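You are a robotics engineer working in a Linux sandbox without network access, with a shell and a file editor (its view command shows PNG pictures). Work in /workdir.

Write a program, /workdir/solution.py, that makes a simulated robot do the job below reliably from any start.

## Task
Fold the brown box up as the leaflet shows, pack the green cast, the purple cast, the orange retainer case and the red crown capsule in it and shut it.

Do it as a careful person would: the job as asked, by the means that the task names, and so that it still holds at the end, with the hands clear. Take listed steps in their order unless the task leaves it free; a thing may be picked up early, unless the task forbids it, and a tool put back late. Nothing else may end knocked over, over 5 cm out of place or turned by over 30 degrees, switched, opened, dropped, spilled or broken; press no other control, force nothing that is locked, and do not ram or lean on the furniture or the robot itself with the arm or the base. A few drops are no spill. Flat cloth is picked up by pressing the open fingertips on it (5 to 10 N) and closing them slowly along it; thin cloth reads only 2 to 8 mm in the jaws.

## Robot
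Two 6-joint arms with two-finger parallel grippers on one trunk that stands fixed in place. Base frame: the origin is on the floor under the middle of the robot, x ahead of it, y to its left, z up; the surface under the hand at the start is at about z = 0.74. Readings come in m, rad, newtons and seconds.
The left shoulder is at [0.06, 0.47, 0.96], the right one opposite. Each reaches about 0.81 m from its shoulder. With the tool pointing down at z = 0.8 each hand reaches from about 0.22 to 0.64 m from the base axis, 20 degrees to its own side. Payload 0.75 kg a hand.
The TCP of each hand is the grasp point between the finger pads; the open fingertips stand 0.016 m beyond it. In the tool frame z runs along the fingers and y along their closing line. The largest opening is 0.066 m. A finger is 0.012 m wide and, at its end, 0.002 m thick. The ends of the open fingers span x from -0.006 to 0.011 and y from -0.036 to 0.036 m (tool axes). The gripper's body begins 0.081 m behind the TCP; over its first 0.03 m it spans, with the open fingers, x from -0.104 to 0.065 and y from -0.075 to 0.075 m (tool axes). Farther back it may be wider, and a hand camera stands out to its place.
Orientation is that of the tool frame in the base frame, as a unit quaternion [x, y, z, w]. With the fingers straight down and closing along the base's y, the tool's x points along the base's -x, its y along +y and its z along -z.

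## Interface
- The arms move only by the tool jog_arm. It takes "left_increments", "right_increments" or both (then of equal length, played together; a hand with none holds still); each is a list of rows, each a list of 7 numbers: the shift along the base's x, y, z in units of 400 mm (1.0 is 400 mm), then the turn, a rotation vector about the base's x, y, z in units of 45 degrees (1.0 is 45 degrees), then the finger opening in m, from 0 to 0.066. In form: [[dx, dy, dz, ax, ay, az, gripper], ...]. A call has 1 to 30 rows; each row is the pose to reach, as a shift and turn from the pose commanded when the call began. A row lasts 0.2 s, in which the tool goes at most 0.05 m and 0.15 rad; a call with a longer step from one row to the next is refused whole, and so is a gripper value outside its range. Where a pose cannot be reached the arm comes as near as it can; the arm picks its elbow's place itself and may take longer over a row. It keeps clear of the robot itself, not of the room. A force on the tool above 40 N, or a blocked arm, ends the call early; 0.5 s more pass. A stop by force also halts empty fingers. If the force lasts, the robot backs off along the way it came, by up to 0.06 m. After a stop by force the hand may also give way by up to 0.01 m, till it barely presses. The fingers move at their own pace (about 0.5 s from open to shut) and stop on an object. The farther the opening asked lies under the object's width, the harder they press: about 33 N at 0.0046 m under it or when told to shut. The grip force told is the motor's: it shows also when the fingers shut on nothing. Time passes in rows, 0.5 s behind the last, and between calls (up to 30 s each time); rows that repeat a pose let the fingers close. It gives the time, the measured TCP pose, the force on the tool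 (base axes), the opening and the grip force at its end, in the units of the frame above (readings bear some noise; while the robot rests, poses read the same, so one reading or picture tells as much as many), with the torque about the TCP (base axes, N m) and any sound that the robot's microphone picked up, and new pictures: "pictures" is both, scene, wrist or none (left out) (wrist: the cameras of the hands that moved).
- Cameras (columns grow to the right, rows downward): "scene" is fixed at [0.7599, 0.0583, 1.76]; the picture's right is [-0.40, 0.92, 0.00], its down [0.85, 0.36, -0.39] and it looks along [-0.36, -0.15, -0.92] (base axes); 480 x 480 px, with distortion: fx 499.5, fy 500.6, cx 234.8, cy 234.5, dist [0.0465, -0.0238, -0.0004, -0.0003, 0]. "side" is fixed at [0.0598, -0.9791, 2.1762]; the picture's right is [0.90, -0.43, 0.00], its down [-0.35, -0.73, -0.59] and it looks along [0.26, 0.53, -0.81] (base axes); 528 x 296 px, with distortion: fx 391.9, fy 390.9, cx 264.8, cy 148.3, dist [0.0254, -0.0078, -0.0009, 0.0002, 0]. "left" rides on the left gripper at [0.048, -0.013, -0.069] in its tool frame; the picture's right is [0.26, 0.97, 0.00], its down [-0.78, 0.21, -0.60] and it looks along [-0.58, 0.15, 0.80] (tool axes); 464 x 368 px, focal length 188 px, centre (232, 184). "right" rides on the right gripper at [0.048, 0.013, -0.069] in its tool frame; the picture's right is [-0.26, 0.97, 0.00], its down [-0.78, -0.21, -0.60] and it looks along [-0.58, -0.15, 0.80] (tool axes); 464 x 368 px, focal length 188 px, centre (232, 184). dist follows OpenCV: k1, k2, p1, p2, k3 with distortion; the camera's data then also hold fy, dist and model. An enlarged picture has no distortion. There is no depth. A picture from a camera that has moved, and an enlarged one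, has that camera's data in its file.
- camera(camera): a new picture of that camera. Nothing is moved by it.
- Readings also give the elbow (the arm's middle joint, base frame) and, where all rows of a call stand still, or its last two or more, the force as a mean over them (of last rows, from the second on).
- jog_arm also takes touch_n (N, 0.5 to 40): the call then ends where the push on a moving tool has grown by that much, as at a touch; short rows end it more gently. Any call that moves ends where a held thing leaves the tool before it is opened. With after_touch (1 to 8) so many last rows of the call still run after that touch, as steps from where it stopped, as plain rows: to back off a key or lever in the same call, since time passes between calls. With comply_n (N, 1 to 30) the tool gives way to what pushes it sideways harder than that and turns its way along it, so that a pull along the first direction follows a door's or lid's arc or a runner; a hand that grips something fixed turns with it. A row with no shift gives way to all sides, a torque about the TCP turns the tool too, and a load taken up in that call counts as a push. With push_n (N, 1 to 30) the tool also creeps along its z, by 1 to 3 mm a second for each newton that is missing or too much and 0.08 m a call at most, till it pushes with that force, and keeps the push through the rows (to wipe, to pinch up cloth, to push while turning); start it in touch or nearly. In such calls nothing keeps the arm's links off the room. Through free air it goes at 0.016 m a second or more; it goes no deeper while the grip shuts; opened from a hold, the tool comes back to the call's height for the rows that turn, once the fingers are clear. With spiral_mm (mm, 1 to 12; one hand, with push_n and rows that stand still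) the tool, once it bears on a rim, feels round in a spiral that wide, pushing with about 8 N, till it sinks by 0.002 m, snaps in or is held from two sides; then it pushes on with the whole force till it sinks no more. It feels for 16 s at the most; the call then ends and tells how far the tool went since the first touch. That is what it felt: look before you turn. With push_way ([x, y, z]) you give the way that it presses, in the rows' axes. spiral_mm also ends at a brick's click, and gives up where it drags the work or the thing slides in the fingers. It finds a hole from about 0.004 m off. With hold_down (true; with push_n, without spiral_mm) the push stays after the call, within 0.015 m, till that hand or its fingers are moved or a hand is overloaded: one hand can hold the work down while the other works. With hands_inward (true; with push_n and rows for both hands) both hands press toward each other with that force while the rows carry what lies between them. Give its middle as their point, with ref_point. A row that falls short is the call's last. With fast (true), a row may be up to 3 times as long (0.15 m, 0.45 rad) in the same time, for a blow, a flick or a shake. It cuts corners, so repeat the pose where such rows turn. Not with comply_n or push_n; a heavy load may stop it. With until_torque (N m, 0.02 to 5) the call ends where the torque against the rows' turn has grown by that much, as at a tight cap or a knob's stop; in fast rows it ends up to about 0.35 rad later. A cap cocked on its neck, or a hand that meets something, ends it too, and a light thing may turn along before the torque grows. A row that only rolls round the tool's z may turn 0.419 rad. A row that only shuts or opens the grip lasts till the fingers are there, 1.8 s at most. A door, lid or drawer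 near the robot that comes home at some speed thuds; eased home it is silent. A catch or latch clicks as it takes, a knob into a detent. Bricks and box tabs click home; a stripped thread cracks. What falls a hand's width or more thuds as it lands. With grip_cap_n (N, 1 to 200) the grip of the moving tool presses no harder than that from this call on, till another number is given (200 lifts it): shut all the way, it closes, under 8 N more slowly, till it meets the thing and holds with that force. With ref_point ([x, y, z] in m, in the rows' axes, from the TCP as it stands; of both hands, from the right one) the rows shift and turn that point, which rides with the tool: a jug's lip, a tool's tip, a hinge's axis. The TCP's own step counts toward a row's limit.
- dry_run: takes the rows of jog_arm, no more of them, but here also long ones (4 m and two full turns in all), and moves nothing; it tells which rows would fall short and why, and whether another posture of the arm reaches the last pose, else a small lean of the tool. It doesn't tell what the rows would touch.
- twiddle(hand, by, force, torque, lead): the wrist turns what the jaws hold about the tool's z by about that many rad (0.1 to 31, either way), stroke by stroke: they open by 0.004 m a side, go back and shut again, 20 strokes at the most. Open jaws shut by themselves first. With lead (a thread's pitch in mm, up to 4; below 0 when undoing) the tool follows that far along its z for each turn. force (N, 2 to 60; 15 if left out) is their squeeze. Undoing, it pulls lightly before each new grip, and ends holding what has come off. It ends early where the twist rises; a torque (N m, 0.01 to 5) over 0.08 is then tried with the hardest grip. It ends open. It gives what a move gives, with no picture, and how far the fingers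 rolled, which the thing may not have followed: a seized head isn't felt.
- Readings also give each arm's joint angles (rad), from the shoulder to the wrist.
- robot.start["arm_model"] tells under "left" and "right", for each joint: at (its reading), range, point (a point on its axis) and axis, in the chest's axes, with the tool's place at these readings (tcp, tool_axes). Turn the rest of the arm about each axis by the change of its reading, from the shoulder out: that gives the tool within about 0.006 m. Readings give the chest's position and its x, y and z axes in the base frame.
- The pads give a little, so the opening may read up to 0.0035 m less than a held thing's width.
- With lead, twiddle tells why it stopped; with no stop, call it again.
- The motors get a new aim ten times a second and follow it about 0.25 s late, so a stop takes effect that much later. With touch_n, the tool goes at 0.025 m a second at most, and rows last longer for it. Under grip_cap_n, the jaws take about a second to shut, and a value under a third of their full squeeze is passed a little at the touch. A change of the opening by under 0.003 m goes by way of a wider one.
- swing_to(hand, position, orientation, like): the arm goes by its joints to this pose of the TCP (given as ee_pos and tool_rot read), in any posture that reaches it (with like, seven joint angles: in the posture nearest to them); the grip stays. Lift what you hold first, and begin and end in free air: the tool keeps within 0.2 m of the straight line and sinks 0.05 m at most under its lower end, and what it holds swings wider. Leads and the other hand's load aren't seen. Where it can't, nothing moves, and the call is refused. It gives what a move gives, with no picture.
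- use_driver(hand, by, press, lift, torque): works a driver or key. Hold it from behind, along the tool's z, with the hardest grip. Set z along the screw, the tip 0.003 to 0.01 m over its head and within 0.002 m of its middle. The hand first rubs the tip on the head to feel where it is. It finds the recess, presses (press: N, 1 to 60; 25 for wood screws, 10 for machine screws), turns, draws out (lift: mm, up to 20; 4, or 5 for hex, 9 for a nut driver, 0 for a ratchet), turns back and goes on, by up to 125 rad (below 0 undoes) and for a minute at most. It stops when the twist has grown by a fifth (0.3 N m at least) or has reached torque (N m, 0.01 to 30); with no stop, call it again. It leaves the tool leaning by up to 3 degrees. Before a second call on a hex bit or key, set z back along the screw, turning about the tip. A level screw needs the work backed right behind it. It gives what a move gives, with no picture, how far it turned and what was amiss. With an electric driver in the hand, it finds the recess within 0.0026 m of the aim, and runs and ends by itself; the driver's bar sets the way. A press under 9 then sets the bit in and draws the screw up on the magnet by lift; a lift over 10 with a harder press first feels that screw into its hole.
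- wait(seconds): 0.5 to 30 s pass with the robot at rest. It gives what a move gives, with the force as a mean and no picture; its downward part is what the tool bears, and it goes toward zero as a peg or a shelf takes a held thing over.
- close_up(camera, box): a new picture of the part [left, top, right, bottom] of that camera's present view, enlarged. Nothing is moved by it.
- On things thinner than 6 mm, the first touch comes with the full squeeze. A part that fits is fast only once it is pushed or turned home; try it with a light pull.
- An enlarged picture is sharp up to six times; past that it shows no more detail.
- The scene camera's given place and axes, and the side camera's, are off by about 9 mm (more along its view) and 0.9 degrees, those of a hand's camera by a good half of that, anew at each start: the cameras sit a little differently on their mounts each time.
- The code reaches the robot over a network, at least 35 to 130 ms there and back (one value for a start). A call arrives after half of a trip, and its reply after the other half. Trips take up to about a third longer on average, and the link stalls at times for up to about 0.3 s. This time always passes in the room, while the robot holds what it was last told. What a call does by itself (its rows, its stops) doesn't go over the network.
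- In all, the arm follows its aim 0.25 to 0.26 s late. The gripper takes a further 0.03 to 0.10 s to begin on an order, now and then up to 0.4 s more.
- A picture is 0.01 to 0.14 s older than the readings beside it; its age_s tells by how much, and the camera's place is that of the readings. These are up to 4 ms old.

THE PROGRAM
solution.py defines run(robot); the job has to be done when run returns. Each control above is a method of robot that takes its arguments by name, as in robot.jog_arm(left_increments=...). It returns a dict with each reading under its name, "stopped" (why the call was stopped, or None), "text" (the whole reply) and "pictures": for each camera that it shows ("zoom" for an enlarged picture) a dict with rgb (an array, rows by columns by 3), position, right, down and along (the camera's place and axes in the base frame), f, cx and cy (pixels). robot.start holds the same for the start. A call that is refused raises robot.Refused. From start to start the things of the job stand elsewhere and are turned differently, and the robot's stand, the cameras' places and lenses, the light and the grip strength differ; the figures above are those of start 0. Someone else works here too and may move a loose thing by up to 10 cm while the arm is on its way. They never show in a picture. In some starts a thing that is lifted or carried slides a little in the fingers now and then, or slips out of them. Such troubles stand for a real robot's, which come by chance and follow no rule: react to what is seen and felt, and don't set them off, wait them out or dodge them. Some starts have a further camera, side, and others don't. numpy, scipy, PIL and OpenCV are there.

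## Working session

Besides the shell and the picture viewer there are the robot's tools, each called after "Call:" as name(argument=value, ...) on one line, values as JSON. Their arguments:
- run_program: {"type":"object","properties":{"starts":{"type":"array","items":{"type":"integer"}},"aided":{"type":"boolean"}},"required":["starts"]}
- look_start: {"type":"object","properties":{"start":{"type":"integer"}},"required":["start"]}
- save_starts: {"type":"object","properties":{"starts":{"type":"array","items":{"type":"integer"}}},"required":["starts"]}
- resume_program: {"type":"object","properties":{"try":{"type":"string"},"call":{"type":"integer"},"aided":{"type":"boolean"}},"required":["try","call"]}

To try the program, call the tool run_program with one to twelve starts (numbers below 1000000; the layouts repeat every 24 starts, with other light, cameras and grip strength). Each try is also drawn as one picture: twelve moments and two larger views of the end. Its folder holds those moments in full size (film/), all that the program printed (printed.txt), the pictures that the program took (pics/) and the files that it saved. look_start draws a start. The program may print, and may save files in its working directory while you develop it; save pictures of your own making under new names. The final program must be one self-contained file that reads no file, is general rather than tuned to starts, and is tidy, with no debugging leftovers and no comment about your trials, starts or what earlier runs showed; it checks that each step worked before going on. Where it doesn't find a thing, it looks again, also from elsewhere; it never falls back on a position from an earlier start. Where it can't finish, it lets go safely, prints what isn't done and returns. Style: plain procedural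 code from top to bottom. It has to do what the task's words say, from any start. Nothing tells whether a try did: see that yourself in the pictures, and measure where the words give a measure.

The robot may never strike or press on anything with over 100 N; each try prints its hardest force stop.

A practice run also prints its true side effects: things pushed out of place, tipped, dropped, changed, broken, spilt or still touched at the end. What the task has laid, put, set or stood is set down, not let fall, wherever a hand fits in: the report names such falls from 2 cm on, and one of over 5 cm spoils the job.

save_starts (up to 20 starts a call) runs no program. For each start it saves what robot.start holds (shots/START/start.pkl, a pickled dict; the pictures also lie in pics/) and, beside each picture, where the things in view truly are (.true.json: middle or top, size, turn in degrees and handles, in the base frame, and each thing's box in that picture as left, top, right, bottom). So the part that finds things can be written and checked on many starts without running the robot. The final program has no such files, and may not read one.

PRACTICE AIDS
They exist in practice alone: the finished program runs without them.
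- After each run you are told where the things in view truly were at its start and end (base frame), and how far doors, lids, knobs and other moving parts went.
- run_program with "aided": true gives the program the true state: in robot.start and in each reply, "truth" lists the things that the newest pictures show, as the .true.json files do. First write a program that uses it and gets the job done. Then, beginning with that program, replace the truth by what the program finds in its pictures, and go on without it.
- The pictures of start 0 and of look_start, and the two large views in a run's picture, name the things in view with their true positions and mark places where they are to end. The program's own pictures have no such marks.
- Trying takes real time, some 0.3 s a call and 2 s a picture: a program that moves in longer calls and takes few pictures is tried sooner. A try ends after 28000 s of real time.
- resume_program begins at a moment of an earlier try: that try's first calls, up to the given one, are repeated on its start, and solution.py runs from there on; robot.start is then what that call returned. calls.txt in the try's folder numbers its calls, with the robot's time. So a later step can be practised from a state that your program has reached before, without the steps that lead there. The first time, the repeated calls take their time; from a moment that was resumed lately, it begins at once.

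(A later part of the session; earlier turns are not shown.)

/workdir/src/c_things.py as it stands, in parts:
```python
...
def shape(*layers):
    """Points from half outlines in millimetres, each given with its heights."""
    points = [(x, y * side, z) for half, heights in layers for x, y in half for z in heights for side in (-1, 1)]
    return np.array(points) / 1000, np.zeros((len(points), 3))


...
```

```bash
cd /workdir && ls runs/056_start113 runs/056_start113/film; ls runs/056_start113/pics | tail -8; cat dev/mont.py
```

```text
runs/056_start113:
calls.txt
film
film.png
pics
printed.txt
solution.py

runs/056_start113/film:
00_0s.png
01_34s.png
02_90s.png
03_126s.png
04_196s.png
05_268s.png
06_387s.png
07_525s.png
08_656s.png
09_773s.png
10_865s.png
11_969s.png
436_zoom.json
436_zoom.png
440_zoom.json
440_zoom.png
460_zoom.json
460_zoom.png
463_right.json
463_right.png
import sys,cv2,numpy as np,glob
# mont.py out cols scale files...
cols=int(sys.argv[1]);h=int(sys.argv[2]);ims=[]
for f in sys.argv[3:]:
    im=cv2.imread(f);im=(255*(im/255.)**0.8).astype('u1');s=h/im.shape[0];im=cv2.resize(im,None,fx=s,fy=s,interpolation=cv2.INTER_AREA if s<1 else cv2.INTER_CUBIC)
    cv2.putText(im,f.split('/')[-1][:-4],(3,14),0,0.5,(0,255,255),1);ims.append(im)
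W=max(i.shape[1] for i in ims);ims=[np.pad(i[:h],((0,h-min(h,i.shape[0])),(0,W-i.shape[1]),(0,0))) for i in ims]
while len(ims)%cols: ims.append(ims[0]*0)
cv2.imwrite('/workdir/tmp/a.png',np.vstack([np.hstack(ims[i:i+cols]) for i in range(0,len(ims),cols)]))
```

View /workdir/runs/056_start113/film.png

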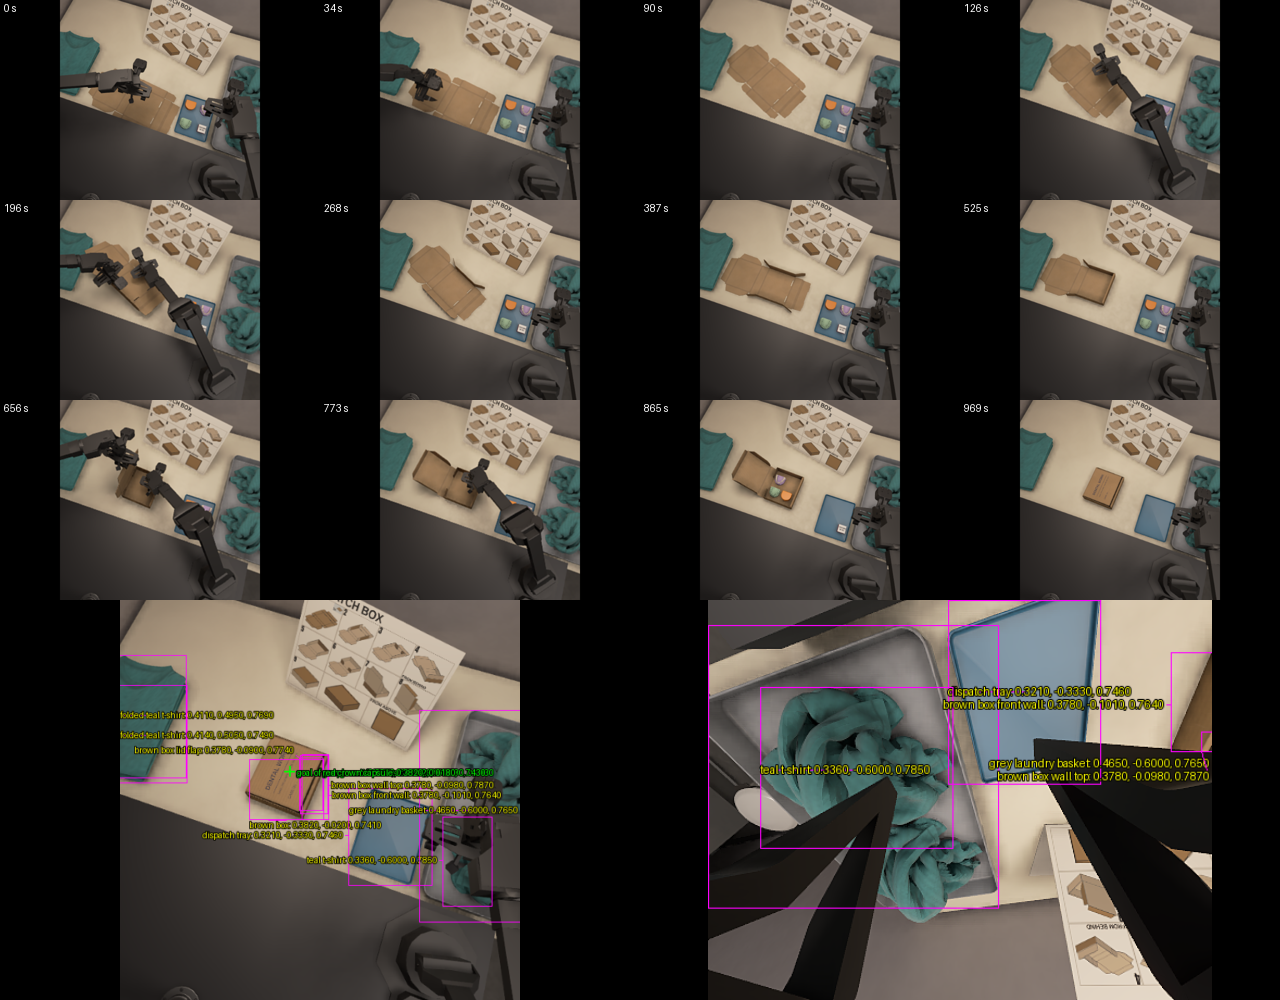

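```bash
cd /workdir && F=""; for s in 112 113 114 115 116 117 118 119 120 121 122 123; do f=$(ls runs/056_start$s/pics/*_right.png | tail -1); cp $f tmp/s$s.png; F="$F tmp/s$s.png"; done; python3 dev/mont.py 4 300 $F; cp tmp/a.png tmp/b.png; F=""; for s in 112 113 114 115 116 117 118 119 120 121 122 123; do f=$(ls runs/056_start$s/pics/*_zoom.png | tail -1); python3 - <<E
import cv2
im=cv2.imread("$f");h,w=im.shape[:2]
cv2.imwrite("tmp/s$s.png",im[int(h*.2):int(h*.85),int(w*.25):int(w*.9)])
E
F="$F tmp/s$s.png"; done; python3 dev/mont.py 4 340 $F
```

```text
(no output)
```

View /workdir/tmp/b.png

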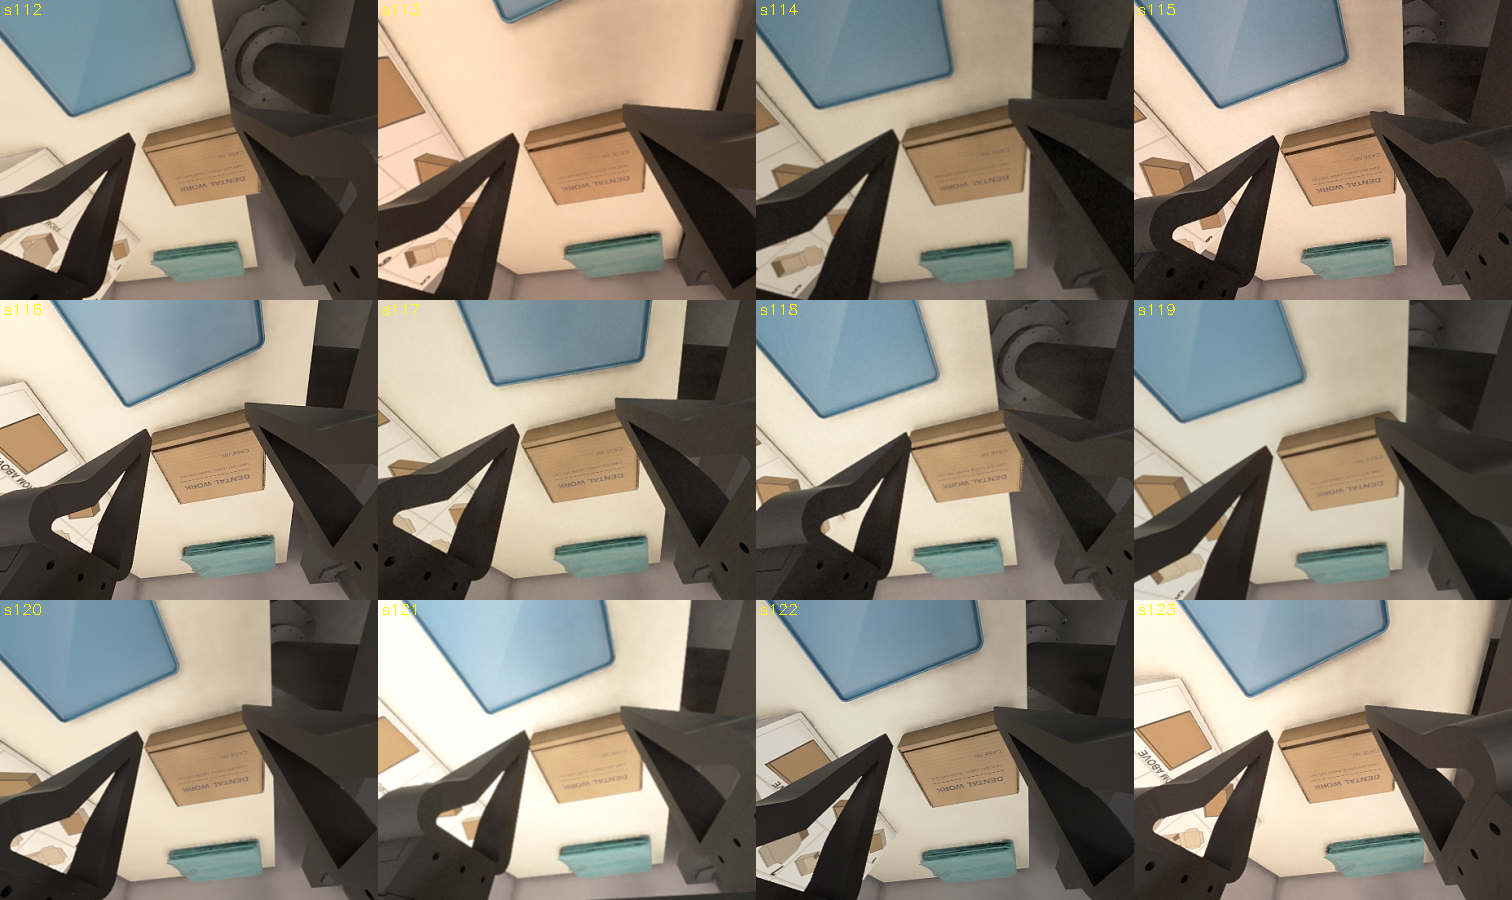

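View /workdir/tmp/a.png

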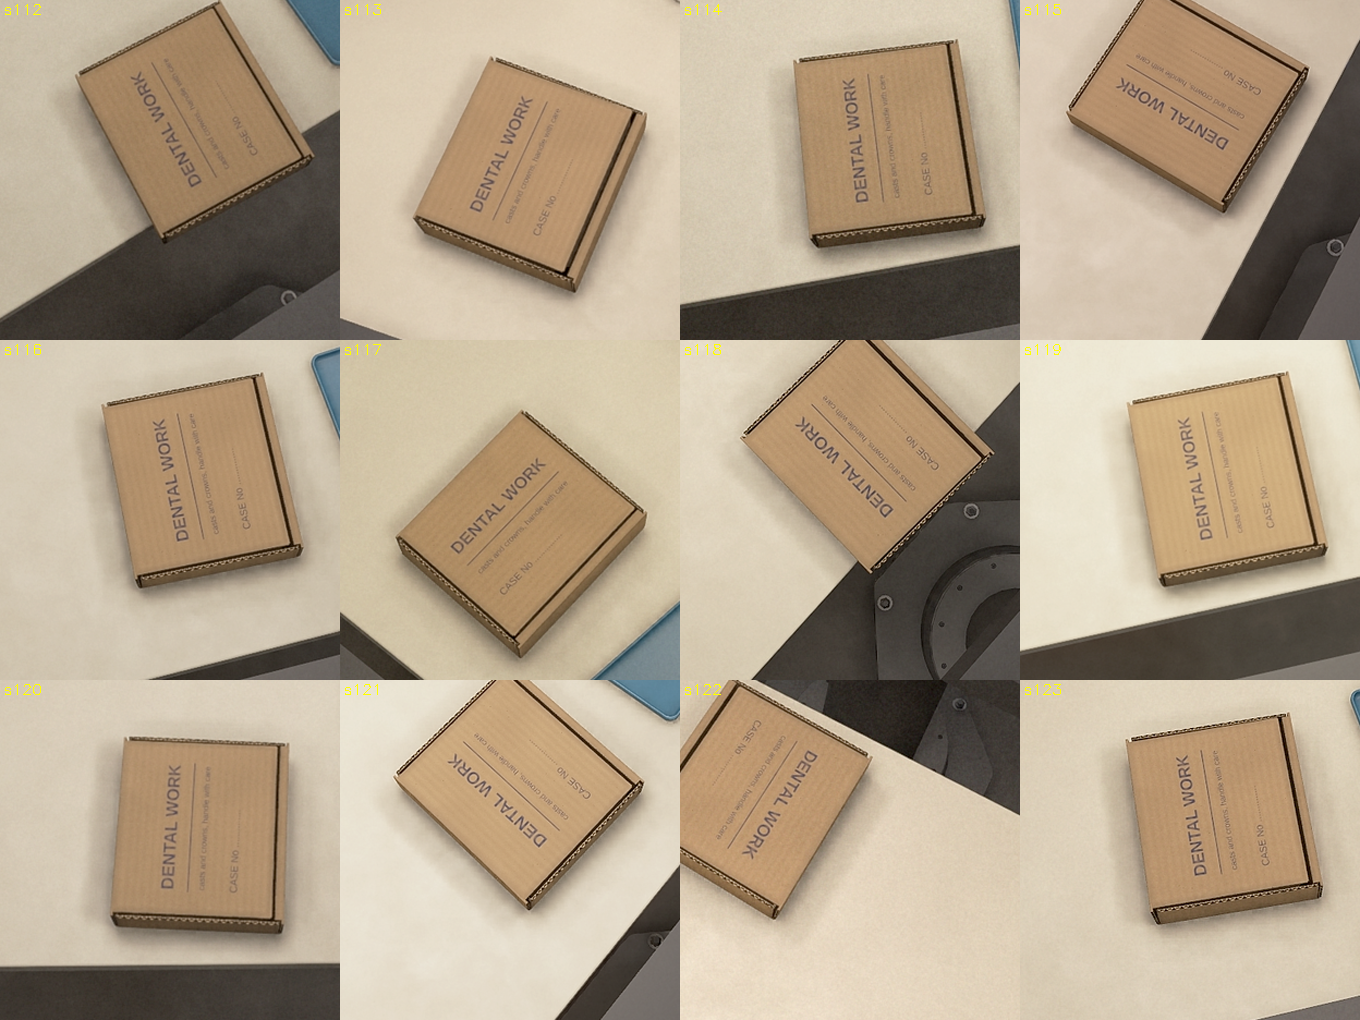

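```bash
cd /workdir; sed -n 1,75p runs/056_start115/calls.txt | cut -c1-160
```

```text
1 2.7 s swing_to
2 4.1 s swing_to
3 4.1 s camera
4 5.1 s close_up
5 8.5 s jog_arm
6 8.7 s camera
7 8.7 s close_up
8 8.8 s close_up
9 10.8 s jog_arm
10 10.8 s camera
11 10.9 s close_up
12 10.9 s close_up
13 12.5 s jog_arm
14 12.6 s camera
15 12.6 s close_up
16 12.7 s close_up
17 15.5 s jog_arm
18 15.5 s camera
19 18.9 s jog_arm
20 19.0 s camera
21 25.0 s jog_arm
22 25.0 s camera
23 30.6 s jog_arm
24 33.6 s jog_arm
25 33.7 s camera
26 33.7 s close_up
27 33.8 s close_up
28 35.8 s jog_arm
29 35.8 s camera
30 35.9 s close_up
31 36.0 s close_up
32 37.5 s jog_arm
33 37.6 s camera
34 37.6 s close_up
35 37.7 s close_up
36 40.5 s jog_arm
37 40.6 s camera
38 44.0 s jog_arm
39 44.0 s camera
40 50.0 s jog_arm
41 50.0 s camera
42 55.7 s jog_arm
43 55.7 s close_up
44 66.6 s jog_arm
45 67.9 s jog_arm
46 69.4 s jog_arm
47 73.0 s jog_arm
48 74.4 s jog_arm
49 75.9 s jog_arm
50 77.3 s jog_arm
51 78.5 s jog_arm
52 79.5 s jog_arm
53 81.2 s jog_arm
54 83.0 s jog_arm
55 86.2 s jog_arm
56 90.0 s jog_arm
57 90.0 s camera
58 90.3 s close_up
59 95.2 s jog_arm
60 96.3 s jog_arm
61 97.9 s jog_arm
62 98.0 s close_up
63 103.1 s jog_arm
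64 104.7 s jog_arm
65 106.3 s jog_arm
66 112.0 s jog_arm
67 117.0 s jog_arm
68 119.0 s jog_arm
69 123.6 s jog_arm
70 125.3 s jog_arm
71 129.9 s jog_arm
72 130.0 s camera
73 130.3 s close_up
74 135.1 s jog_arm
75 136.0 s jog_arm
```

Call:
run_program(starts=[124,125,126,127,128,129,130,131,132,133,134,135])

```text
start 124: the program ran to its end; ended at 996 s after 435 calls; force stops 0; side effects: none; picture: runs/057_start124/film.png
truly, at the start (base frame, m): brown box middle [0.32, 0.013, 0.741], turned -12.0 degrees; green cast middle [0.433, -0.315, 0.758], turned 85.0 degrees; brown box inside top [0.32, 0.014, 0.743], turned -12.0 degrees; purple cast middle [0.339, -0.222, 0.758], turned 85.0 degrees; orange retainer case middle [0.33, -0.307, 0.757], turned 85.0 degrees; red crown capsule middle [0.44, -0.226, 0.755], turned 85.0 degrees; teal t-shirt middle [0.336, -0.55, 0.785], its own corners (two of the hem, then the upper outer ends) [[0.38, -0.414, 0.746], [0.355, -0.55, 0.745], [0.259, -0.464, 0.747], [0.415, -0.48, 0.745]], the middle of its top edge [0.327, -0.689, 0.753], 13% lying open; grey laundry basket middle [0.465, -0.55, 0.765], turned -90.0 degrees; dispatch tray middle [0.385, -0.268, 0.746], turned 85.0 degrees; brown box left side middle [0.208, 0.036, 0.741], turned to 0.0 degrees (shut 90.0, open 0.0); teal t-shirt middle [0.586, -0.55, 0.785], its own corners (two of the hem, then the upper outer ends) [[0.61, -0.409, 0.746], [0.604, -0.548, 0.745], [0.498, -0.476, 0.747], [0.654, -0.47, 0.745]], the middle of its top edge [0.596, -0.69, 0.753], 13% lying open; brown box front wall middle [0.299, -0.089, 0.741], turned to -0.0 degrees (shut 90.0, open 0.0); brown box back wall middle [0.341, 0.115, 0.741],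 turned to -0.0 degrees (shut 90.0, open 0.0); brown box left back ear middle [0.229, 0.137, 0.741], turned to 0.0 degrees (shut 90.0, open 0.0); brown box wall top middle [0.294, -0.115, 0.741], turned to -0.0 degrees (shut 90.0, open 0.0); brown box left front ear middle [0.187, -0.069, 0.741], turned to -0.0 degrees (shut 90.0, open 0.0)
truly, at the end (base frame, m): brown box middle [0.386, -0.026, 0.741], turned -3.0 degrees; green cast middle [0.349, 0.013, 0.757], turned 87.0 degrees; brown box inside top [0.386, -0.025, 0.743], turned -3.0 degrees; purple cast middle [0.426, 0.01, 0.757], turned 87.0 degrees; orange retainer case middle [0.346, -0.058, 0.756], turned 87.0 degrees; red crown capsule middle [0.422, -0.059, 0.754], turned 87.0 degrees; teal t-shirt middle [0.336, -0.55, 0.785], its own corners (two of the hem, then the upper outer ends) [[0.38, -0.414, 0.746], [0.355, -0.55, 0.745], [0.259, -0.464, 0.747], [0.415, -0.48, 0.745]], the middle of its top edge [0.327, -0.689, 0.753], 13% lying open; folded teal t-shirt middle [0.401, 0.503, 0.769], turned -89.0 degrees; folded teal t-shirt middle [0.407, 0.507, 0.749], turned -91.0 degrees; dispatch tray middle [0.385, -0.268, 0.746], turned 85.0 degrees; grey laundry basket middle [0.465, -0.55, 0.765], turned -90.0 degrees; brown box wall top middle [0.382, -0.105, 0.787], turned to 81.8 degrees (shut 90.0, open 0.0); teal t-shirt middle [0.586, -0.55, 0.785], its own corners (two of the hem, then the upper outer ends) [[0.61, -0.409, 0.746], [0.604, -0.548, 0.745], [0.498, -0.476, 0.747], [0.654, -0.47, 0.745]], the middle of its top edge [0.596, -0.69, 0.753], 13% lying open; brown box left front ear middle [0.319, -0.101, 0.765], turned to 89.6 degrees (shut 90.0, open 0.0); brown box front wall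 middle [0.382, -0.108, 0.764], turned to 89.4 degrees (shut 90.0, open 0.0); brown box lid flap middle [0.382, -0.097, 0.771], turned to 89.6 degrees (shut 90.0, open 0.0)
truly, parts that move: brown box left side turns from 90 (shut) to 0 (open) degrees: 0 at the start, -0.1 to 148.3 on the way, 89 at the end; brown box front wall turns from 90 (shut) to 0 (open) degrees: -0 at the start, -0.1 to 90.7 on the way, 89.4 at the end; brown box back wall turns from 90 (shut) to 0 (open) degrees: -0 at the start, -1.3 to 90.6 on the way, 89.9 at the end; brown box left back ear turns from 90 (shut) to 0 (open) degrees: 0 at the start, -34.8 to 137.7 on the way, 89.5 at the end; brown box wall top turns from 90 (shut) to 0 (open) degrees: -0 at the start, -0 to 97.2 on the way, 81.8 at the end; brown box left front ear turns from 90 (shut) to 0 (open) degrees: -0 at the start, -34.9 to 138.5 on the way, 89.6 at the end; brown box lid flap turns from 90 (shut) to 0 (open) degrees: 0 at the start, -24.2 to 120.7 on the way, 89.6 at the end; brown box left lid wing turns from 90 (shut) to 0 (open) degrees: 0 at the start, 0 to 144.8 on the way, 87.4 at the end
Trying to crease the sides: the left hand has no hold of the card.
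The box is packed and shut.

start 125: the program ran to its end; ended at 1050 s after 473 calls; force stops 0; side effects: none; picture: runs/057_start125/film.png
truly, at the start (base frame, m): brown box middle [0.394, 0.043, 0.741], turned -17.0 degrees; green cast middle [0.462, -0.225, 0.758], turned -93.0 degrees; brown box inside top [0.394, 0.045, 0.743], turned -17.0 degrees; purple cast middle [0.559, -0.314, 0.758], turned -93.0 degrees; orange retainer case middle [0.565, -0.228, 0.757], turned -93.0 degrees; red crown capsule middle [0.459, -0.314, 0.755], turned -93.0 degrees; dispatch tray middle [0.511, -0.269, 0.746], turned -93.0 degrees; brown box left side middle [0.285, 0.076, 0.741], turned to 0.0 degrees (shut 90.0, open 0.0); teal t-shirt middle [0.436, -0.55, 0.785], its own corners (two of the hem, then the upper outer ends) [[0.48, -0.414, 0.746], [0.455, -0.55, 0.745], [0.359, -0.464, 0.747], [0.515, -0.48, 0.745]], the middle of its top edge [0.427, -0.689, 0.753], 13% lying open; brown box back wall middle [0.424, 0.143, 0.741], turned to -0.0 degrees (shut 90.0, open 0.0); brown box inner wall middle [0.349, -0.106, 0.741], turned to 0.0 degrees (shut 90.0, open 0.0); brown box left back ear middle [0.315, 0.175, 0.741], turned to 0.0 degrees (shut 90.0, open 0.0); brown box front wall middle [0.364, -0.057, 0.741], turned to -0.0 degrees (shut 90.0, open 0.0); brown box left front ear middle [0.254, -0.026, 0.741], turned to -0.0 degrees (shut 90.0, open 0.0); brown box wall top middle [0.357, -0.082, 0.741], turned to -0.0 degrees (shut 90.0, open 0.0); brown box right front ear middle [0.472, -0.092, 0.741], turned to -0.0 degrees (shut 90.0, open 0.0)
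truly, at the end (base frame, m): brown box middle [0.382, -0.035, 0.741], turned -3.0 degrees; green cast middle [0.345, 0.012, 0.757], turned -95.0 degrees; brown box inside top [0.382, -0.033, 0.743], turned -3.0 degrees; purple cast middle [0.419, 0.009, 0.757], turned -91.0 degrees; orange retainer case middle [0.343, -0.058, 0.756], turned -93.0 degrees; red crown capsule middle [0.419, -0.052, 0.754], turned -93.0 degrees; teal t-shirt middle [0.436, -0.55, 0.785], its own corners (two of the hem, then the upper outer ends) [[0.48, -0.414, 0.746], [0.455, -0.55, 0.745], [0.359, -0.464, 0.747], [0.515, -0.48, 0.745]], the middle of its top edge [0.427, -0.689, 0.753], 13% lying open; folded teal t-shirt middle [0.501, 0.503, 0.769], turned -89.0 degrees; folded teal t-shirt middle [0.507, 0.507, 0.749], turned -91.0 degrees; dispatch tray middle [0.511, -0.269, 0.746], turned -93.0 degrees; brown box wall top middle [0.379, -0.113, 0.786], turned to 93.8 degrees (shut 90.0, open 0.0); brown box left front ear middle [0.316, -0.11, 0.764], turned to 89.6 degrees (shut 90.0, open 0.0); brown box front wall middle [0.378, -0.116, 0.764], turned to 89.4 degrees (shut 90.0, open 0.0); grey laundry basket middle [0.565, -0.55, 0.765], turned -90.0 degrees; brown box lid flap middle [0.379, -0.105, 0.771], turned to 87.3 degrees (shut 90.0, open 0.0); brown box inner wall middle [0.379, -0.109, 0.764], turned to 85.3 degrees (shut 90.0, open 0.0)
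truly, parts that move: brown box left side turns from 90 (shut) to 0 (open) degrees: 0 at the start, -0.1 to 147.5 on the way, 89.8 at the end; brown box back wall turns from 90 (shut) to 0 (open) degrees: -0 at the start, -1.4 to 90.6 on the way, 87.1 at the end; brown box inner wall turns from 90 (shut) to 0 (open) degrees: 0 at the start, 0 to 109.3 on the way, 85.3 at the end; brown box left back ear turns from 90 (shut) to 0 (open) degrees: 0 at the start, -31.5 to 138.2 on the way, 89.4 at the end; brown box front wall turns from 90 (shut) to 0 (open) degrees: -0 at the start, -0.1 to 91.2 on the way, 89.4 at the end; brown box left front ear turns from 90 (shut) to 0 (open) degrees: -0 at the start, -31.6 to 137.6 on the way, 89.6 at the end; brown box wall top turns from 90 (shut) to 0 (open) degrees: -0 at the start, -0 to 97.1 on the way, 93.8 at the end; brown box right front ear turns from 90 (shut) to 0 (open) degrees: -0 at the start, -47.7 to 137.6 on the way, 89.6 at the end
Trying to crease the sides: the left hand has no hold of the card.
Trying to pack the green cast: the green cast is no longer where it was.
Trying to pack the green cast: the green cast is no longer where it was.
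Trying to pack the green cast: the green cast is no longer where it was.
The box is packed and shut.

start 126: the program ran to its end; ended at 1030 s after 434 calls; force stops 0; side effects: none; picture: runs/057_start126/film.png
truly, at the start (base frame, m): brown box middle [0.395, 0.009, 0.741], turned 3.0 degrees; green cast middle [0.509, -0.305, 0.758], turned 94.0 degrees; brown box inside top [0.395, 0.011, 0.743], turned 3.0 degrees; purple cast middle [0.402, -0.229, 0.758], turned 94.0 degrees; orange retainer case middle [0.407, -0.314, 0.757], turned 94.0 degrees; red crown capsule middle [0.502, -0.217, 0.755], turned 94.0 degrees; brown box back wall middle [0.39, 0.113, 0.741], turned to -0.0 degrees (shut 90.0, open 0.0); brown box left side middle [0.281, 0.004, 0.741], turned to 0.0 degrees (shut 90.0, open 0.0); brown box left back ear middle [0.277, 0.107, 0.741], turned to 0.0 degrees (shut 90.0, open 0.0); brown box lid middle [0.386, 0.212, 0.741], turned to 0.0 degrees (shut 90.0, open 0.0); brown box front wall middle [0.4, -0.095, 0.741], turned to -0.0 degrees (shut 90.0, open 0.0); brown box left lid wing middle [0.282, 0.21, 0.741], turned to 0.0 degrees (shut 90.0, open 0.0); brown box right side middle [0.509, 0.014, 0.741], turned to 0.0 degrees (shut 90.0, open 0.0); brown box right back ear middle [0.504, 0.118, 0.741], turned to 0.0 degrees (shut 90.0, open 0.0); brown box left front ear middle [0.286, -0.103, 0.741], turned to -0.0 degrees (shut 90.0, open 0.0); brown box wall top middle [0.401, -0.121, 0.741], turned to -0.0 degrees (shut 90.0, open 0.0)
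truly, at the end (base frame, m): brown box middle [0.38, -0.025, 0.741], turned -2.0 degrees; green cast middle [0.342, 0.014, 0.757], turned 89.0 degrees; brown box inside top [0.38, -0.024, 0.743], turned -2.0 degrees; purple cast middle [0.419, 0.011, 0.757], turned 88.0 degrees; orange retainer case middle [0.34, -0.057, 0.756], turned 90.0 degrees; red crown capsule middle [0.417, -0.056, 0.754], turned 88.0 degrees; teal t-shirt middle [0.436, -0.55, 0.785], its own corners (two of the hem, then the upper outer ends) [[0.48, -0.414, 0.746], [0.455, -0.55, 0.745], [0.359, -0.464, 0.747], [0.515, -0.48, 0.745]], the middle of its top edge [0.427, -0.689, 0.753], 13% lying open; folded teal t-shirt middle [0.501, 0.503, 0.769], turned -89.0 degrees; folded teal t-shirt middle [0.507, 0.507, 0.749], turned -91.0 degrees; dispatch tray middle [0.455, -0.267, 0.746], turned 94.0 degrees; brown box wall top middle [0.378, -0.104, 0.787], turned to 83.4 degrees (shut 90.0, open 0.0); brown box left front ear middle [0.315, -0.102, 0.765], turned to 89.6 degrees (shut 90.0, open 0.0); brown box front wall middle [0.378, -0.107, 0.764], turned to 89.4 degrees (shut 90.0, open 0.0); grey laundry basket middle [0.565, -0.55, 0.765], turned -90.0 degrees; brown box lid flap middle [0.378, -0.096, 0.772], turned to 88.9 degrees (shut 90.0, open 0.0); brown box inner wall middle [0.378, -0.1, 0.765], turned to 95.6 degrees (shut 90.0, open 0.0)
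truly, parts that move: brown box back wall turns from 90 (shut) to 0 (open) degrees: -0 at the start, -1.3 to 90.6 on the way, 88.8 at the end; brown box left side turns from 90 (shut) to 0 (open) degrees: 0 at the start, -0.1 to 149.8 on the way, 89 at the end; brown box left back ear turns from 90 (shut) to 0 (open) degrees: 0 at the start, -40.8 to 138 on the way, 89.5 at the end; brown box lid turns from 90 (shut) to 0 (open) degrees: 0 at the start, -14.4 to 90.7 on the way, 90.7 at the end; brown box front wall turns from 90 (shut) to 0 (open) degrees: -0 at the start, -0.1 to 90.9 on the way, 89.4 at the end; brown box left lid wing turns from 90 (shut) to 0 (open) degrees: 0 at the start, 0 to 143 on the way, 87.4 at the end; brown box right side turns from 90 (shut) to 0 (open) degrees: 0 at the start, 0 to 149.5 on the way, 89.7 at the end; brown box right back ear turns from 90 (shut) to 0 (open) degrees: 0 at the start, -40 to 137.7 on the way, 89.5 at the end
Trying to crease the sides: the left hand has no hold of the card.
The box is packed and shut.

start 127: the program ran to its end; ended at 1004 s after 428 calls; force stops 0; side effects: none; picture: runs/057_start127/film.png
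truly, at the start (base frame, m): brown box middle [0.434, 0.003, 0.741], turned -1.0 degrees; green cast middle [0.404, -0.223, 0.758], turned -93.0 degrees; brown box inside top [0.434, 0.004, 0.743], turned -1.0 degrees; purple cast middle [0.502, -0.312, 0.758], turned -93.0 degrees; orange retainer case middle [0.508, -0.226, 0.757], turned -93.0 degrees; red crown capsule middle [0.402, -0.312, 0.755], turned -93.0 degrees; brown box left side middle [0.319, 0.005, 0.741], turned to 0.0 degrees (shut 90.0, open 0.0); brown box left back ear middle [0.322, 0.109, 0.741], turned to 0.0 degrees (shut 90.0, open 0.0); brown box left front ear middle [0.317, -0.102, 0.741], turned to -0.0 degrees (shut 90.0, open 0.0); dispatch tray middle [0.454, -0.267, 0.746], turned -93.0 degrees; brown box back wall middle [0.436, 0.107, 0.741], turned to -0.0 degrees (shut 90.0, open 0.0); brown box left lid wing middle [0.334, 0.211, 0.741], turned to 0.0 degrees (shut 90.0, open 0.0); brown box inner wall middle [0.43, -0.153, 0.741], turned to 0.0 degrees (shut 90.0, open 0.0); brown box front wall middle [0.431, -0.102, 0.741], turned to -0.0 degrees (shut 90.0, open 0.0); brown box wall top middle [0.431, -0.127, 0.741], turned to -0.0 degrees (shut 90.0, open 0.0); brown box lid middle [0.438, 0.206, 0.741], turned to 0.0 degrees (shut 90.0, open 0.0)
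truly, at the end (base frame, m): brown box middle [0.385, -0.031, 0.741], turned -2.0 degrees; green cast middle [0.348, 0.009, 0.757], turned -94.0 degrees; brown box inside top [0.385, -0.029, 0.743], turned -2.0 degrees; purple cast middle [0.424, 0.008, 0.757], turned -90.0 degrees; orange retainer case middle [0.344, -0.065, 0.756], turned -91.0 degrees; red crown capsule middle [0.422, -0.062, 0.754], turned -93.0 degrees; teal t-shirt middle [0.436, -0.55, 0.785], its own corners (two of the hem, then the upper outer ends) [[0.48, -0.414, 0.746], [0.454, -0.55, 0.745], [0.359, -0.464, 0.747], [0.515, -0.48, 0.745]], the middle of its top edge [0.427, -0.69, 0.753], 13% lying open; folded teal t-shirt middle [0.502, 0.503, 0.769], turned -89.0 degrees; folded teal t-shirt middle [0.507, 0.507, 0.749], turned -91.0 degrees; dispatch tray middle [0.454, -0.267, 0.746], turned -93.0 degrees; brown box wall top middle [0.382, -0.109, 0.787], turned to 83.5 degrees (shut 90.0, open 0.0); brown box left front ear middle [0.319, -0.107, 0.764], turned to 89.6 degrees (shut 90.0, open 0.0); brown box front wall middle [0.382, -0.113, 0.764], turned to 89.4 degrees (shut 90.0, open 0.0); grey laundry basket middle [0.565, -0.55, 0.765], turned -90.0 degrees; brown box inner wall middle [0.382, -0.106, 0.765], turned to 95.5 degrees (shut 90.0, open 0.0); brown box lid flap middle [0.382, -0.102, 0.769], turned to 89.3 degrees (shut 90.0, open 0.0)
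truly, parts that move: brown box left side turns from 90 (shut) to 0 (open) degrees: 0 at the start, 0 to 152.3 on the way, 89 at the end; brown box left back ear turns from 90 (shut) to 0 (open) degrees: 0 at the start, -51.3 to 135.6 on the way, 89.6 at the end; brown box left front ear turns from 90 (shut) to 0 (open) degrees: -0 at the start, -51.4 to 138 on the way, 89.6 at the end; brown box back wall turns from 90 (shut) to 0 (open) degrees: -0 at the start, -1.3 to 90.6 on the way, 89.9 at the end; brown box left lid wing turns from 90 (shut) to 0 (open) degrees: 0 at the start, -0.3 to 142 on the way, 87.4 at the end; brown box inner wall turns from 90 (shut) to 0 (open) degrees: 0 at the start, 0 to 105.6 on the way, 95.5 at the end; brown box front wall turns from 90 (shut) to 0 (open) degrees: -0 at the start, -0.1 to 90.8 on the way, 89.4 at the end; brown box wall top turns from 90 (shut) to 0 (open) degrees: -0 at the start, -0 to 97.5 on the way, 83.5 at the end
Trying to crease the sides: the left hand has no hold of the card.
The box is packed and shut.

start 128: the program ran to its end; ended at 1027 s after 455 calls; force stops 2, the hardest at 40 N; side effects: none; picture: runs/057_start128/film.png
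truly, at the start (base frame, m): brown box middle [0.351, 0.011, 0.741], turned -2.0 degrees; green cast middle [0.339, -0.219, 0.758], turned -92.0 degrees; brown box inside top [0.351, 0.013, 0.743], turned -2.0 degrees; purple cast middle [0.438, -0.306, 0.758], turned -92.0 degrees; orange retainer case middle [0.442, -0.22, 0.757], turned -92.0 degrees; red crown capsule middle [0.338, -0.308, 0.755], turned -92.0 degrees; dispatch tray middle [0.389, -0.262, 0.746], turned -92.0 degrees; brown box back wall middle [0.354, 0.116, 0.741], turned to -0.0 degrees (shut 90.0, open 0.0); brown box front wall middle [0.347, -0.093, 0.741], turned to -0.0 degrees (shut 90.0, open 0.0); brown box right side middle [0.465, 0.007, 0.741], turned to 0.0 degrees (shut 90.0, open 0.0); brown box left side middle [0.237, 0.015, 0.741], turned to 0.0 degrees (shut 90.0, open 0.0); teal t-shirt middle [0.386, -0.55, 0.785], its own corners (two of the hem, then the upper outer ends) [[0.43, -0.414, 0.746], [0.405, -0.55, 0.745], [0.309, -0.464, 0.747], [0.465, -0.48, 0.745]], the middle of its top edge [0.377, -0.689, 0.753], 13% lying open; brown box wall top middle [0.346, -0.119, 0.741], turned to -0.0 degrees (shut 90.0, open 0.0); brown box right back ear middle [0.468, 0.111, 0.741], turned to 0.0 degrees (shut 90.0, open 0.0); brown box right front ear middle [0.461, -0.099, 0.741], turned to -0.0 degrees (shut 90.0, open 0.0); brown box inner wall middle [0.345, -0.144, 0.741], turned to 0.0 degrees (shut 90.0, open 0.0)
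truly, at the end (base frame, m): brown box middle [0.386, -0.029, 0.741], turned -3.0 degrees; green cast middle [0.35, 0.01, 0.757], turned -95.0 degrees; brown box inside top [0.386, -0.027, 0.743], turned -3.0 degrees; purple cast middle [0.425, 0.01, 0.757], turned -92.0 degrees; orange retainer case middle [0.347, -0.058, 0.756], turned -94.0 degrees; red crown capsule middle [0.423, -0.059, 0.754], turned -93.0 degrees; teal t-shirt middle [0.386, -0.55, 0.785], its own corners (two of the hem, then the upper outer ends) [[0.43, -0.414, 0.746], [0.405, -0.55, 0.745], [0.309, -0.464, 0.747], [0.465, -0.48, 0.745]], the middle of its top edge [0.377, -0.689, 0.753], 13% lying open; folded teal t-shirt middle [0.451, 0.503, 0.769], turned -89.0 degrees; folded teal t-shirt middle [0.457, 0.507, 0.749], turned -91.0 degrees; dispatch tray middle [0.389, -0.262, 0.746], turned -92.0 degrees; grey laundry basket middle [0.515, -0.55, 0.765], turned -90.0 degrees; brown box wall top middle [0.382, -0.107, 0.786], turned to 93.8 degrees (shut 90.0, open 0.0); brown box left front ear middle [0.319, -0.103, 0.764], turned to 89.6 degrees (shut 90.0, open 0.0); brown box front wall middle [0.381, -0.11, 0.764], turned to 89.4 degrees (shut 90.0, open 0.0); brown box inner wall middle [0.382, -0.103, 0.764], turned to 85.3 degrees (shut 90.0, open 0.0); brown box lid flap middle [0.382, -0.099, 0.77], turned to 87.2 degrees (shut 90.0, open 0.0)
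truly, parts that move: brown box back wall turns from 90 (shut) to 0 (open) degrees: -0 at the start, -1.3 to 90.6 on the way, 87.1 at the end; brown box front wall turns from 90 (shut) to 0 (open) degrees: -0 at the start, -0.1 to 91.1 on the way, 89.4 at the end; brown box right side turns from 90 (shut) to 0 (open) degrees: 0 at the start, 0 to 147.6 on the way, 89.5 at the end; brown box left side turns from 90 (shut) to 0 (open) degrees: 0 at the start, -0.1 to 148.9 on the way, 89.8 at the end; brown box wall top turns from 90 (shut) to 0 (open) degrees: -0 at the start, -0 to 97.2 on the way, 93.8 at the end; brown box right back ear turns from 90 (shut) to 0 (open) degrees: 0 at the start, -32.8 to 137.5 on the way, 89.4 at the end; brown box right front ear turns from 90 (shut) to 0 (open) degrees: -0 at the start, -32.8 to 137.1 on the way, 89.6 at the end; brown box inner wall turns from 90 (shut) to 0 (open) degrees: 0 at the start, 0 to 110.5 on the way, 85.3 at the end
Trying to crease the sides: the left hand has no hold of the card.
The box is packed and shut.

start 129: the program ran to its end; ended at 736 s after 319 calls; force stops 3, the hardest at 43 N; side effects: none; picture: runs/057_start129/film.png
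truly, at the start (base frame, m): brown box middle [0.432, 0.002, 0.741], turned -16.0 degrees; green cast middle [0.5, -0.329, 0.758], turned 88.0 degrees; brown box inside top [0.433, 0.004, 0.743], turned -16.0 degrees; purple cast middle [0.4, -0.242, 0.758], turned 88.0 degrees; orange retainer case middle [0.397, -0.328, 0.757], turned 88.0 degrees; red crown capsule middle [0.501, -0.24, 0.755], turned 88.0 degrees; brown box left side middle [0.323, 0.034, 0.741], turned to 0.0 degrees (shut 90.0, open 0.0); brown box left front ear middle [0.293, -0.069, 0.741], turned to -0.0 degrees (shut 90.0, open 0.0); dispatch tray middle [0.449, -0.285, 0.746], turned 88.0 degrees; teal t-shirt middle [0.336, -0.55, 0.785], its own corners (two of the hem, then the upper outer ends) [[0.38, -0.414, 0.746], [0.354, -0.55, 0.745], [0.259, -0.464, 0.747], [0.415, -0.48, 0.745]], the middle of its top edge [0.327, -0.69, 0.753], 13% lying open; grey laundry basket middle [0.465, -0.55, 0.765], turned -90.0 degrees; teal t-shirt middle [0.586, -0.55, 0.785], its own corners (two of the hem, then the upper outer ends) [[0.61, -0.41, 0.746], [0.604, -0.548, 0.745], [0.498, -0.476, 0.747], [0.654, -0.471, 0.745]], the middle of its top edge [0.596, -0.69, 0.753], 13% lying open; brown box front wall middle [0.403, -0.098, 0.741], turned to -0.0 degrees (shut 90.0, open 0.0); brown box left back ear middle [0.352, 0.133, 0.741], turned to 0.0 degrees (shut 90.0, open 0.0); brown box wall top middle [0.396, -0.123, 0.741], turned to -0.0 degrees (shut 90.0, open 0.0); brown box inner wall middle [0.389, -0.147, 0.741], turned to 0.0 degrees (shut 90.0, open 0.0)
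truly, at the end (base frame, m): brown box middle [0.38, 0.075, 0.742], turned -2.0 degrees; green cast middle [0.5, -0.329, 0.758], turned 88.0 degrees; brown box inside top [0.38, 0.076, 0.743], turned -2.0 degrees; purple cast middle [0.4, -0.242, 0.758], turned 88.0 degrees; orange retainer case middle [0.397, -0.328, 0.757], turned 88.0 degrees; red crown capsule middle [0.501, -0.24, 0.755], turned 88.0 degrees; teal t-shirt middle [0.336, -0.55, 0.785], its own corners (two of the hem, then the upper outer ends) [[0.38, -0.414, 0.746], [0.354, -0.55, 0.745], [0.259, -0.464, 0.747], [0.415, -0.48, 0.745]], the middle of its top edge [0.327, -0.69, 0.753], 13% lying open; brown box lid flap middle [0.391, 0.372, 0.741], turned to -0.0 degrees (shut 90.0, open 0.0); brown box left lid wing middle [0.283, 0.285, 0.742], turned to 0.4 degrees (shut 90.0, open 0.0); folded teal t-shirt middle [0.403, 0.544, 0.769], turned -89.0 degrees; dispatch tray middle [0.449, -0.285, 0.746], turned 88.0 degrees; brown box lid middle [0.388, 0.278, 0.741], turned to 0.1 degrees (shut 90.0, open 0.0); grey laundry basket middle [0.465, -0.55, 0.765], turned -90.0 degrees; folded teal t-shirt middle [0.409, 0.548, 0.749], turned -91.0 degrees; brown box left back ear middle [0.28, 0.18, 0.763], turned to -23.3 degrees (shut 90.0, open 0.0); brown box right lid wing middle [0.492, 0.277, 0.742], turned to 1.0 degrees (shut 90.0, open 0.0)
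truly, parts that move: brown box left side turns from 90 (shut) to 0 (open) degrees: 0 at the start, -0.2 to 150.9 on the way, 83.8 at the end; brown box left front ear turns from 90 (shut) to 0 (open) degrees: -0 at the start, -45.3 to 138.3 on the way, 81.5 at the end; brown box front wall turns from 90 (shut) to 0 (open) degrees: -0 at the start, -0.3 to 74.6 on the way, 10.6 at the end; brown box left back ear turns from 90 (shut) to 0 (open) degrees: 0 at the start, -45.2 to 0.1 on the way, -23.3 at the end; brown box wall top turns from 90 (shut) to 0 (open) degrees: -0 at the start, -1.5 to 34.5 on the way, 16.2 at the end; brown box inner wall turns from 90 (shut) to 0 (open) degrees: 0 at the start, -1.5 to 73.2 on the way, 38.3 at the end; brown box left lid wing turns from 90 (shut) to 0 (open) degrees: 0 at the start, 0 to 0.5 on the way, 0.4 at the end; brown box lid flap turns from 90 (shut) to 0 (open) degrees: 0 at the start, -0.1 to 0.6 on the way, -0 at the end
Trying to crease the sides: the left hand has no hold of the card.
Trying to roll the inner wall over: the tabs do not click into their slots.
Trying to roll the inner wall over: the tabs do not click into their slots.
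Trying to roll the inner wall over: the tabs do not click into their slots.
Trying to roll the inner wall over: the tabs do not click into their slots.
Trying to roll the inner wall over: the tabs do not click into their slots.
Not done: roll the inner wall over, turn in the far back ear, turn in the near back ear, raise the back wall, fold the far wing, fold the near wing, fold the flap, pack the green cast, pack the purple cast, pack the orange retainer case, pack the red crown capsule, shut the lid.

start 130: the program ran to its end; ended at 1121 s after 501 calls; force stops 0; side effects: none; picture: runs/057_start130/film.png
truly, at the start (base frame, m): brown box middle [0.478, 0.02, 0.741], turned 4.0 degrees; green cast middle [0.409, -0.228, 0.758], turned -94.0 degrees; brown box inside top [0.478, 0.021, 0.743], turned 4.0 degrees; purple cast middle [0.505, -0.319, 0.758], turned -94.0 degrees; orange retainer case middle [0.512, -0.233, 0.757], turned -94.0 degrees; red crown capsule middle [0.405, -0.317, 0.755], turned -94.0 degrees; brown box left side middle [0.365, 0.012, 0.741], turned to 0.0 degrees (shut 90.0, open 0.0); brown box left back ear middle [0.358, 0.115, 0.741], turned to 0.0 degrees (shut 90.0, open 0.0); brown box left front ear middle [0.372, -0.095, 0.741], turned to -0.0 degrees (shut 90.0, open 0.0); brown box front wall middle [0.485, -0.084, 0.741], turned to -0.0 degrees (shut 90.0, open 0.0); brown box back wall middle [0.471, 0.124, 0.741], turned to -0.0 degrees (shut 90.0, open 0.0); brown box left lid wing middle [0.361, 0.218, 0.741], turned to 0.0 degrees (shut 90.0, open 0.0); brown box wall top middle [0.487, -0.11, 0.741], turned to -0.0 degrees (shut 90.0, open 0.0); brown box inner wall middle [0.489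, -0.136, 0.741], turned to 0.0 degrees (shut 90.0, open 0.0); brown box lid middle [0.465, 0.222, 0.741], turned to 0.0 degrees (shut 90.0, open 0.0); dispatch tray middle [0.458, -0.273, 0.746], turned -94.0 degrees
truly, at the end (base frame, m): brown box middle [0.379, -0.028, 0.741], turned -3.0 degrees; green cast middle [0.342, 0.01, 0.757], turned -95.0 degrees; brown box inside top [0.379, -0.027, 0.743], turned -3.0 degrees; purple cast middle [0.419, 0.015, 0.757], turned -91.0 degrees; orange retainer case middle [0.337, -0.058, 0.756], turned -93.0 degrees; red crown capsule middle [0.414, -0.057, 0.754], turned -92.0 degrees; teal t-shirt middle [0.386, -0.55, 0.785], its own corners (two of the hem, then the upper outer ends) [[0.43, -0.414, 0.746], [0.405, -0.55, 0.745], [0.309, -0.464, 0.747], [0.465, -0.48, 0.745]], the middle of its top edge [0.377, -0.689, 0.753], 13% lying open; folded teal t-shirt middle [0.451, 0.503, 0.769], turned -89.0 degrees; folded teal t-shirt middle [0.457, 0.507, 0.749], turned -91.0 degrees; dispatch tray middle [0.458, -0.273, 0.746], turned -94.0 degrees; grey laundry basket middle [0.515, -0.55, 0.765], turned -90.0 degrees; brown box wall top middle [0.376, -0.107, 0.787], turned to 80.8 degrees (shut 90.0, open 0.0); brown box left front ear middle [0.313, -0.104, 0.765], turned to 89.6 degrees (shut 90.0, open 0.0); brown box front wall middle [0.376, -0.11, 0.764], turned to 89.4 degrees (shut 90.0, open 0.0); brown box inner wall middle [0.376, -0.103, 0.765], turned to 98.2 degrees (shut 90.0, open 0.0); brown box lid flap middle [0.376, -0.1, 0.77], turned to 89.9 degrees (shut 90.0, open 0.0)
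truly, parts that move: brown box left side turns from 90 (shut) to 0 (open) degrees: 0 at the start, -0.1 to 149.2 on the way, 89 at the end; brown box left back ear turns from 90 (shut) to 0 (open) degrees: 0 at the start, -40.3 to 135.5 on the way, 89.5 at the end; brown box left front ear turns from 90 (shut) to 0 (open) degrees: -0 at the start, -40.3 to 138.3 on the way, 89.6 at the end; brown box front wall turns from 90 (shut) to 0 (open) degrees: -0 at the start, -0.1 to 90.7 on the way, 89.4 at the end; brown box back wall turns from 90 (shut) to 0 (open) degrees: -0 at the start, -1.4 to 90.6 on the way, 89.9 at the end; brown box left lid wing turns from 90 (shut) to 0 (open) degrees: 0 at the start, 0 to 143.9 on the way, 87.4 at the end; brown box wall top turns from 90 (shut) to 0 (open) degrees: -0 at the start, -0 to 97.3 on the way, 80.8 at the end; brown box inner wall turns from 90 (shut) to 0 (open) degrees: 0 at the start, 0 to 110.4 on the way, 98.2 at the end
Trying to crease the sides: the left hand has no hold of the card.
Trying to crease the sides: the left hand has no hold of the card.
Trying to pack the green cast: the green cast has slipped from the fingers.
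The box is packed and shut.

start 131: the program ran to its end; ended at 1064 s after 448 calls; force stops 0; side effects: none; picture: runs/057_start131/film.png
truly, at the start (base frame, m): brown box middle [0.39, 0.0, 0.741], turned 2.0 degrees; green cast middle [0.362, -0.237, 0.758], turned -88.0 degrees; brown box inside top [0.39, 0.002, 0.743], turned 2.0 degrees; purple cast middle [0.468, -0.317, 0.758], turned -88.0 degrees; orange retainer case middle [0.465, -0.231, 0.757], turned -88.0 degrees; red crown capsule middle [0.368, -0.326, 0.755], turned -88.0 degrees; brown box left side middle [0.276, -0.005, 0.741], turned to 0.0 degrees (shut 90.0, open 0.0); brown box left back ear middle [0.272, 0.099, 0.741], turned to 0.0 degrees (shut 90.0, open 0.0); brown box left front ear middle [0.28, -0.111, 0.741], turned to -0.0 degrees (shut 90.0, open 0.0); teal t-shirt middle [0.436, -0.55, 0.785], its own corners (two of the hem, then the upper outer ends) [[0.48, -0.414, 0.746], [0.454, -0.55, 0.745], [0.359, -0.464, 0.747], [0.515, -0.48, 0.745]], the middle of its top edge [0.427, -0.69, 0.753], 13% lying open; brown box front wall middle [0.394, -0.104, 0.741], turned to -0.0 degrees (shut 90.0, open 0.0); brown box back wall middle [0.386, 0.104, 0.741], turned to -0.0 degrees (shut 90.0, open 0.0); brown box wall top middle [0.395, -0.13, 0.741], turned to -0.0 degrees (shut 90.0, open 0.0); brown box inner wall middle [0.396, -0.156, 0.741], turned to 0.0 degrees (shut 90.0, open 0.0); brown box left lid wing middle [0.278, 0.202, 0.741], turned to 0.0 degrees (shut 90.0, open 0.0); dispatch tray middle [0.416, -0.277, 0.746], turned -88.0 degrees
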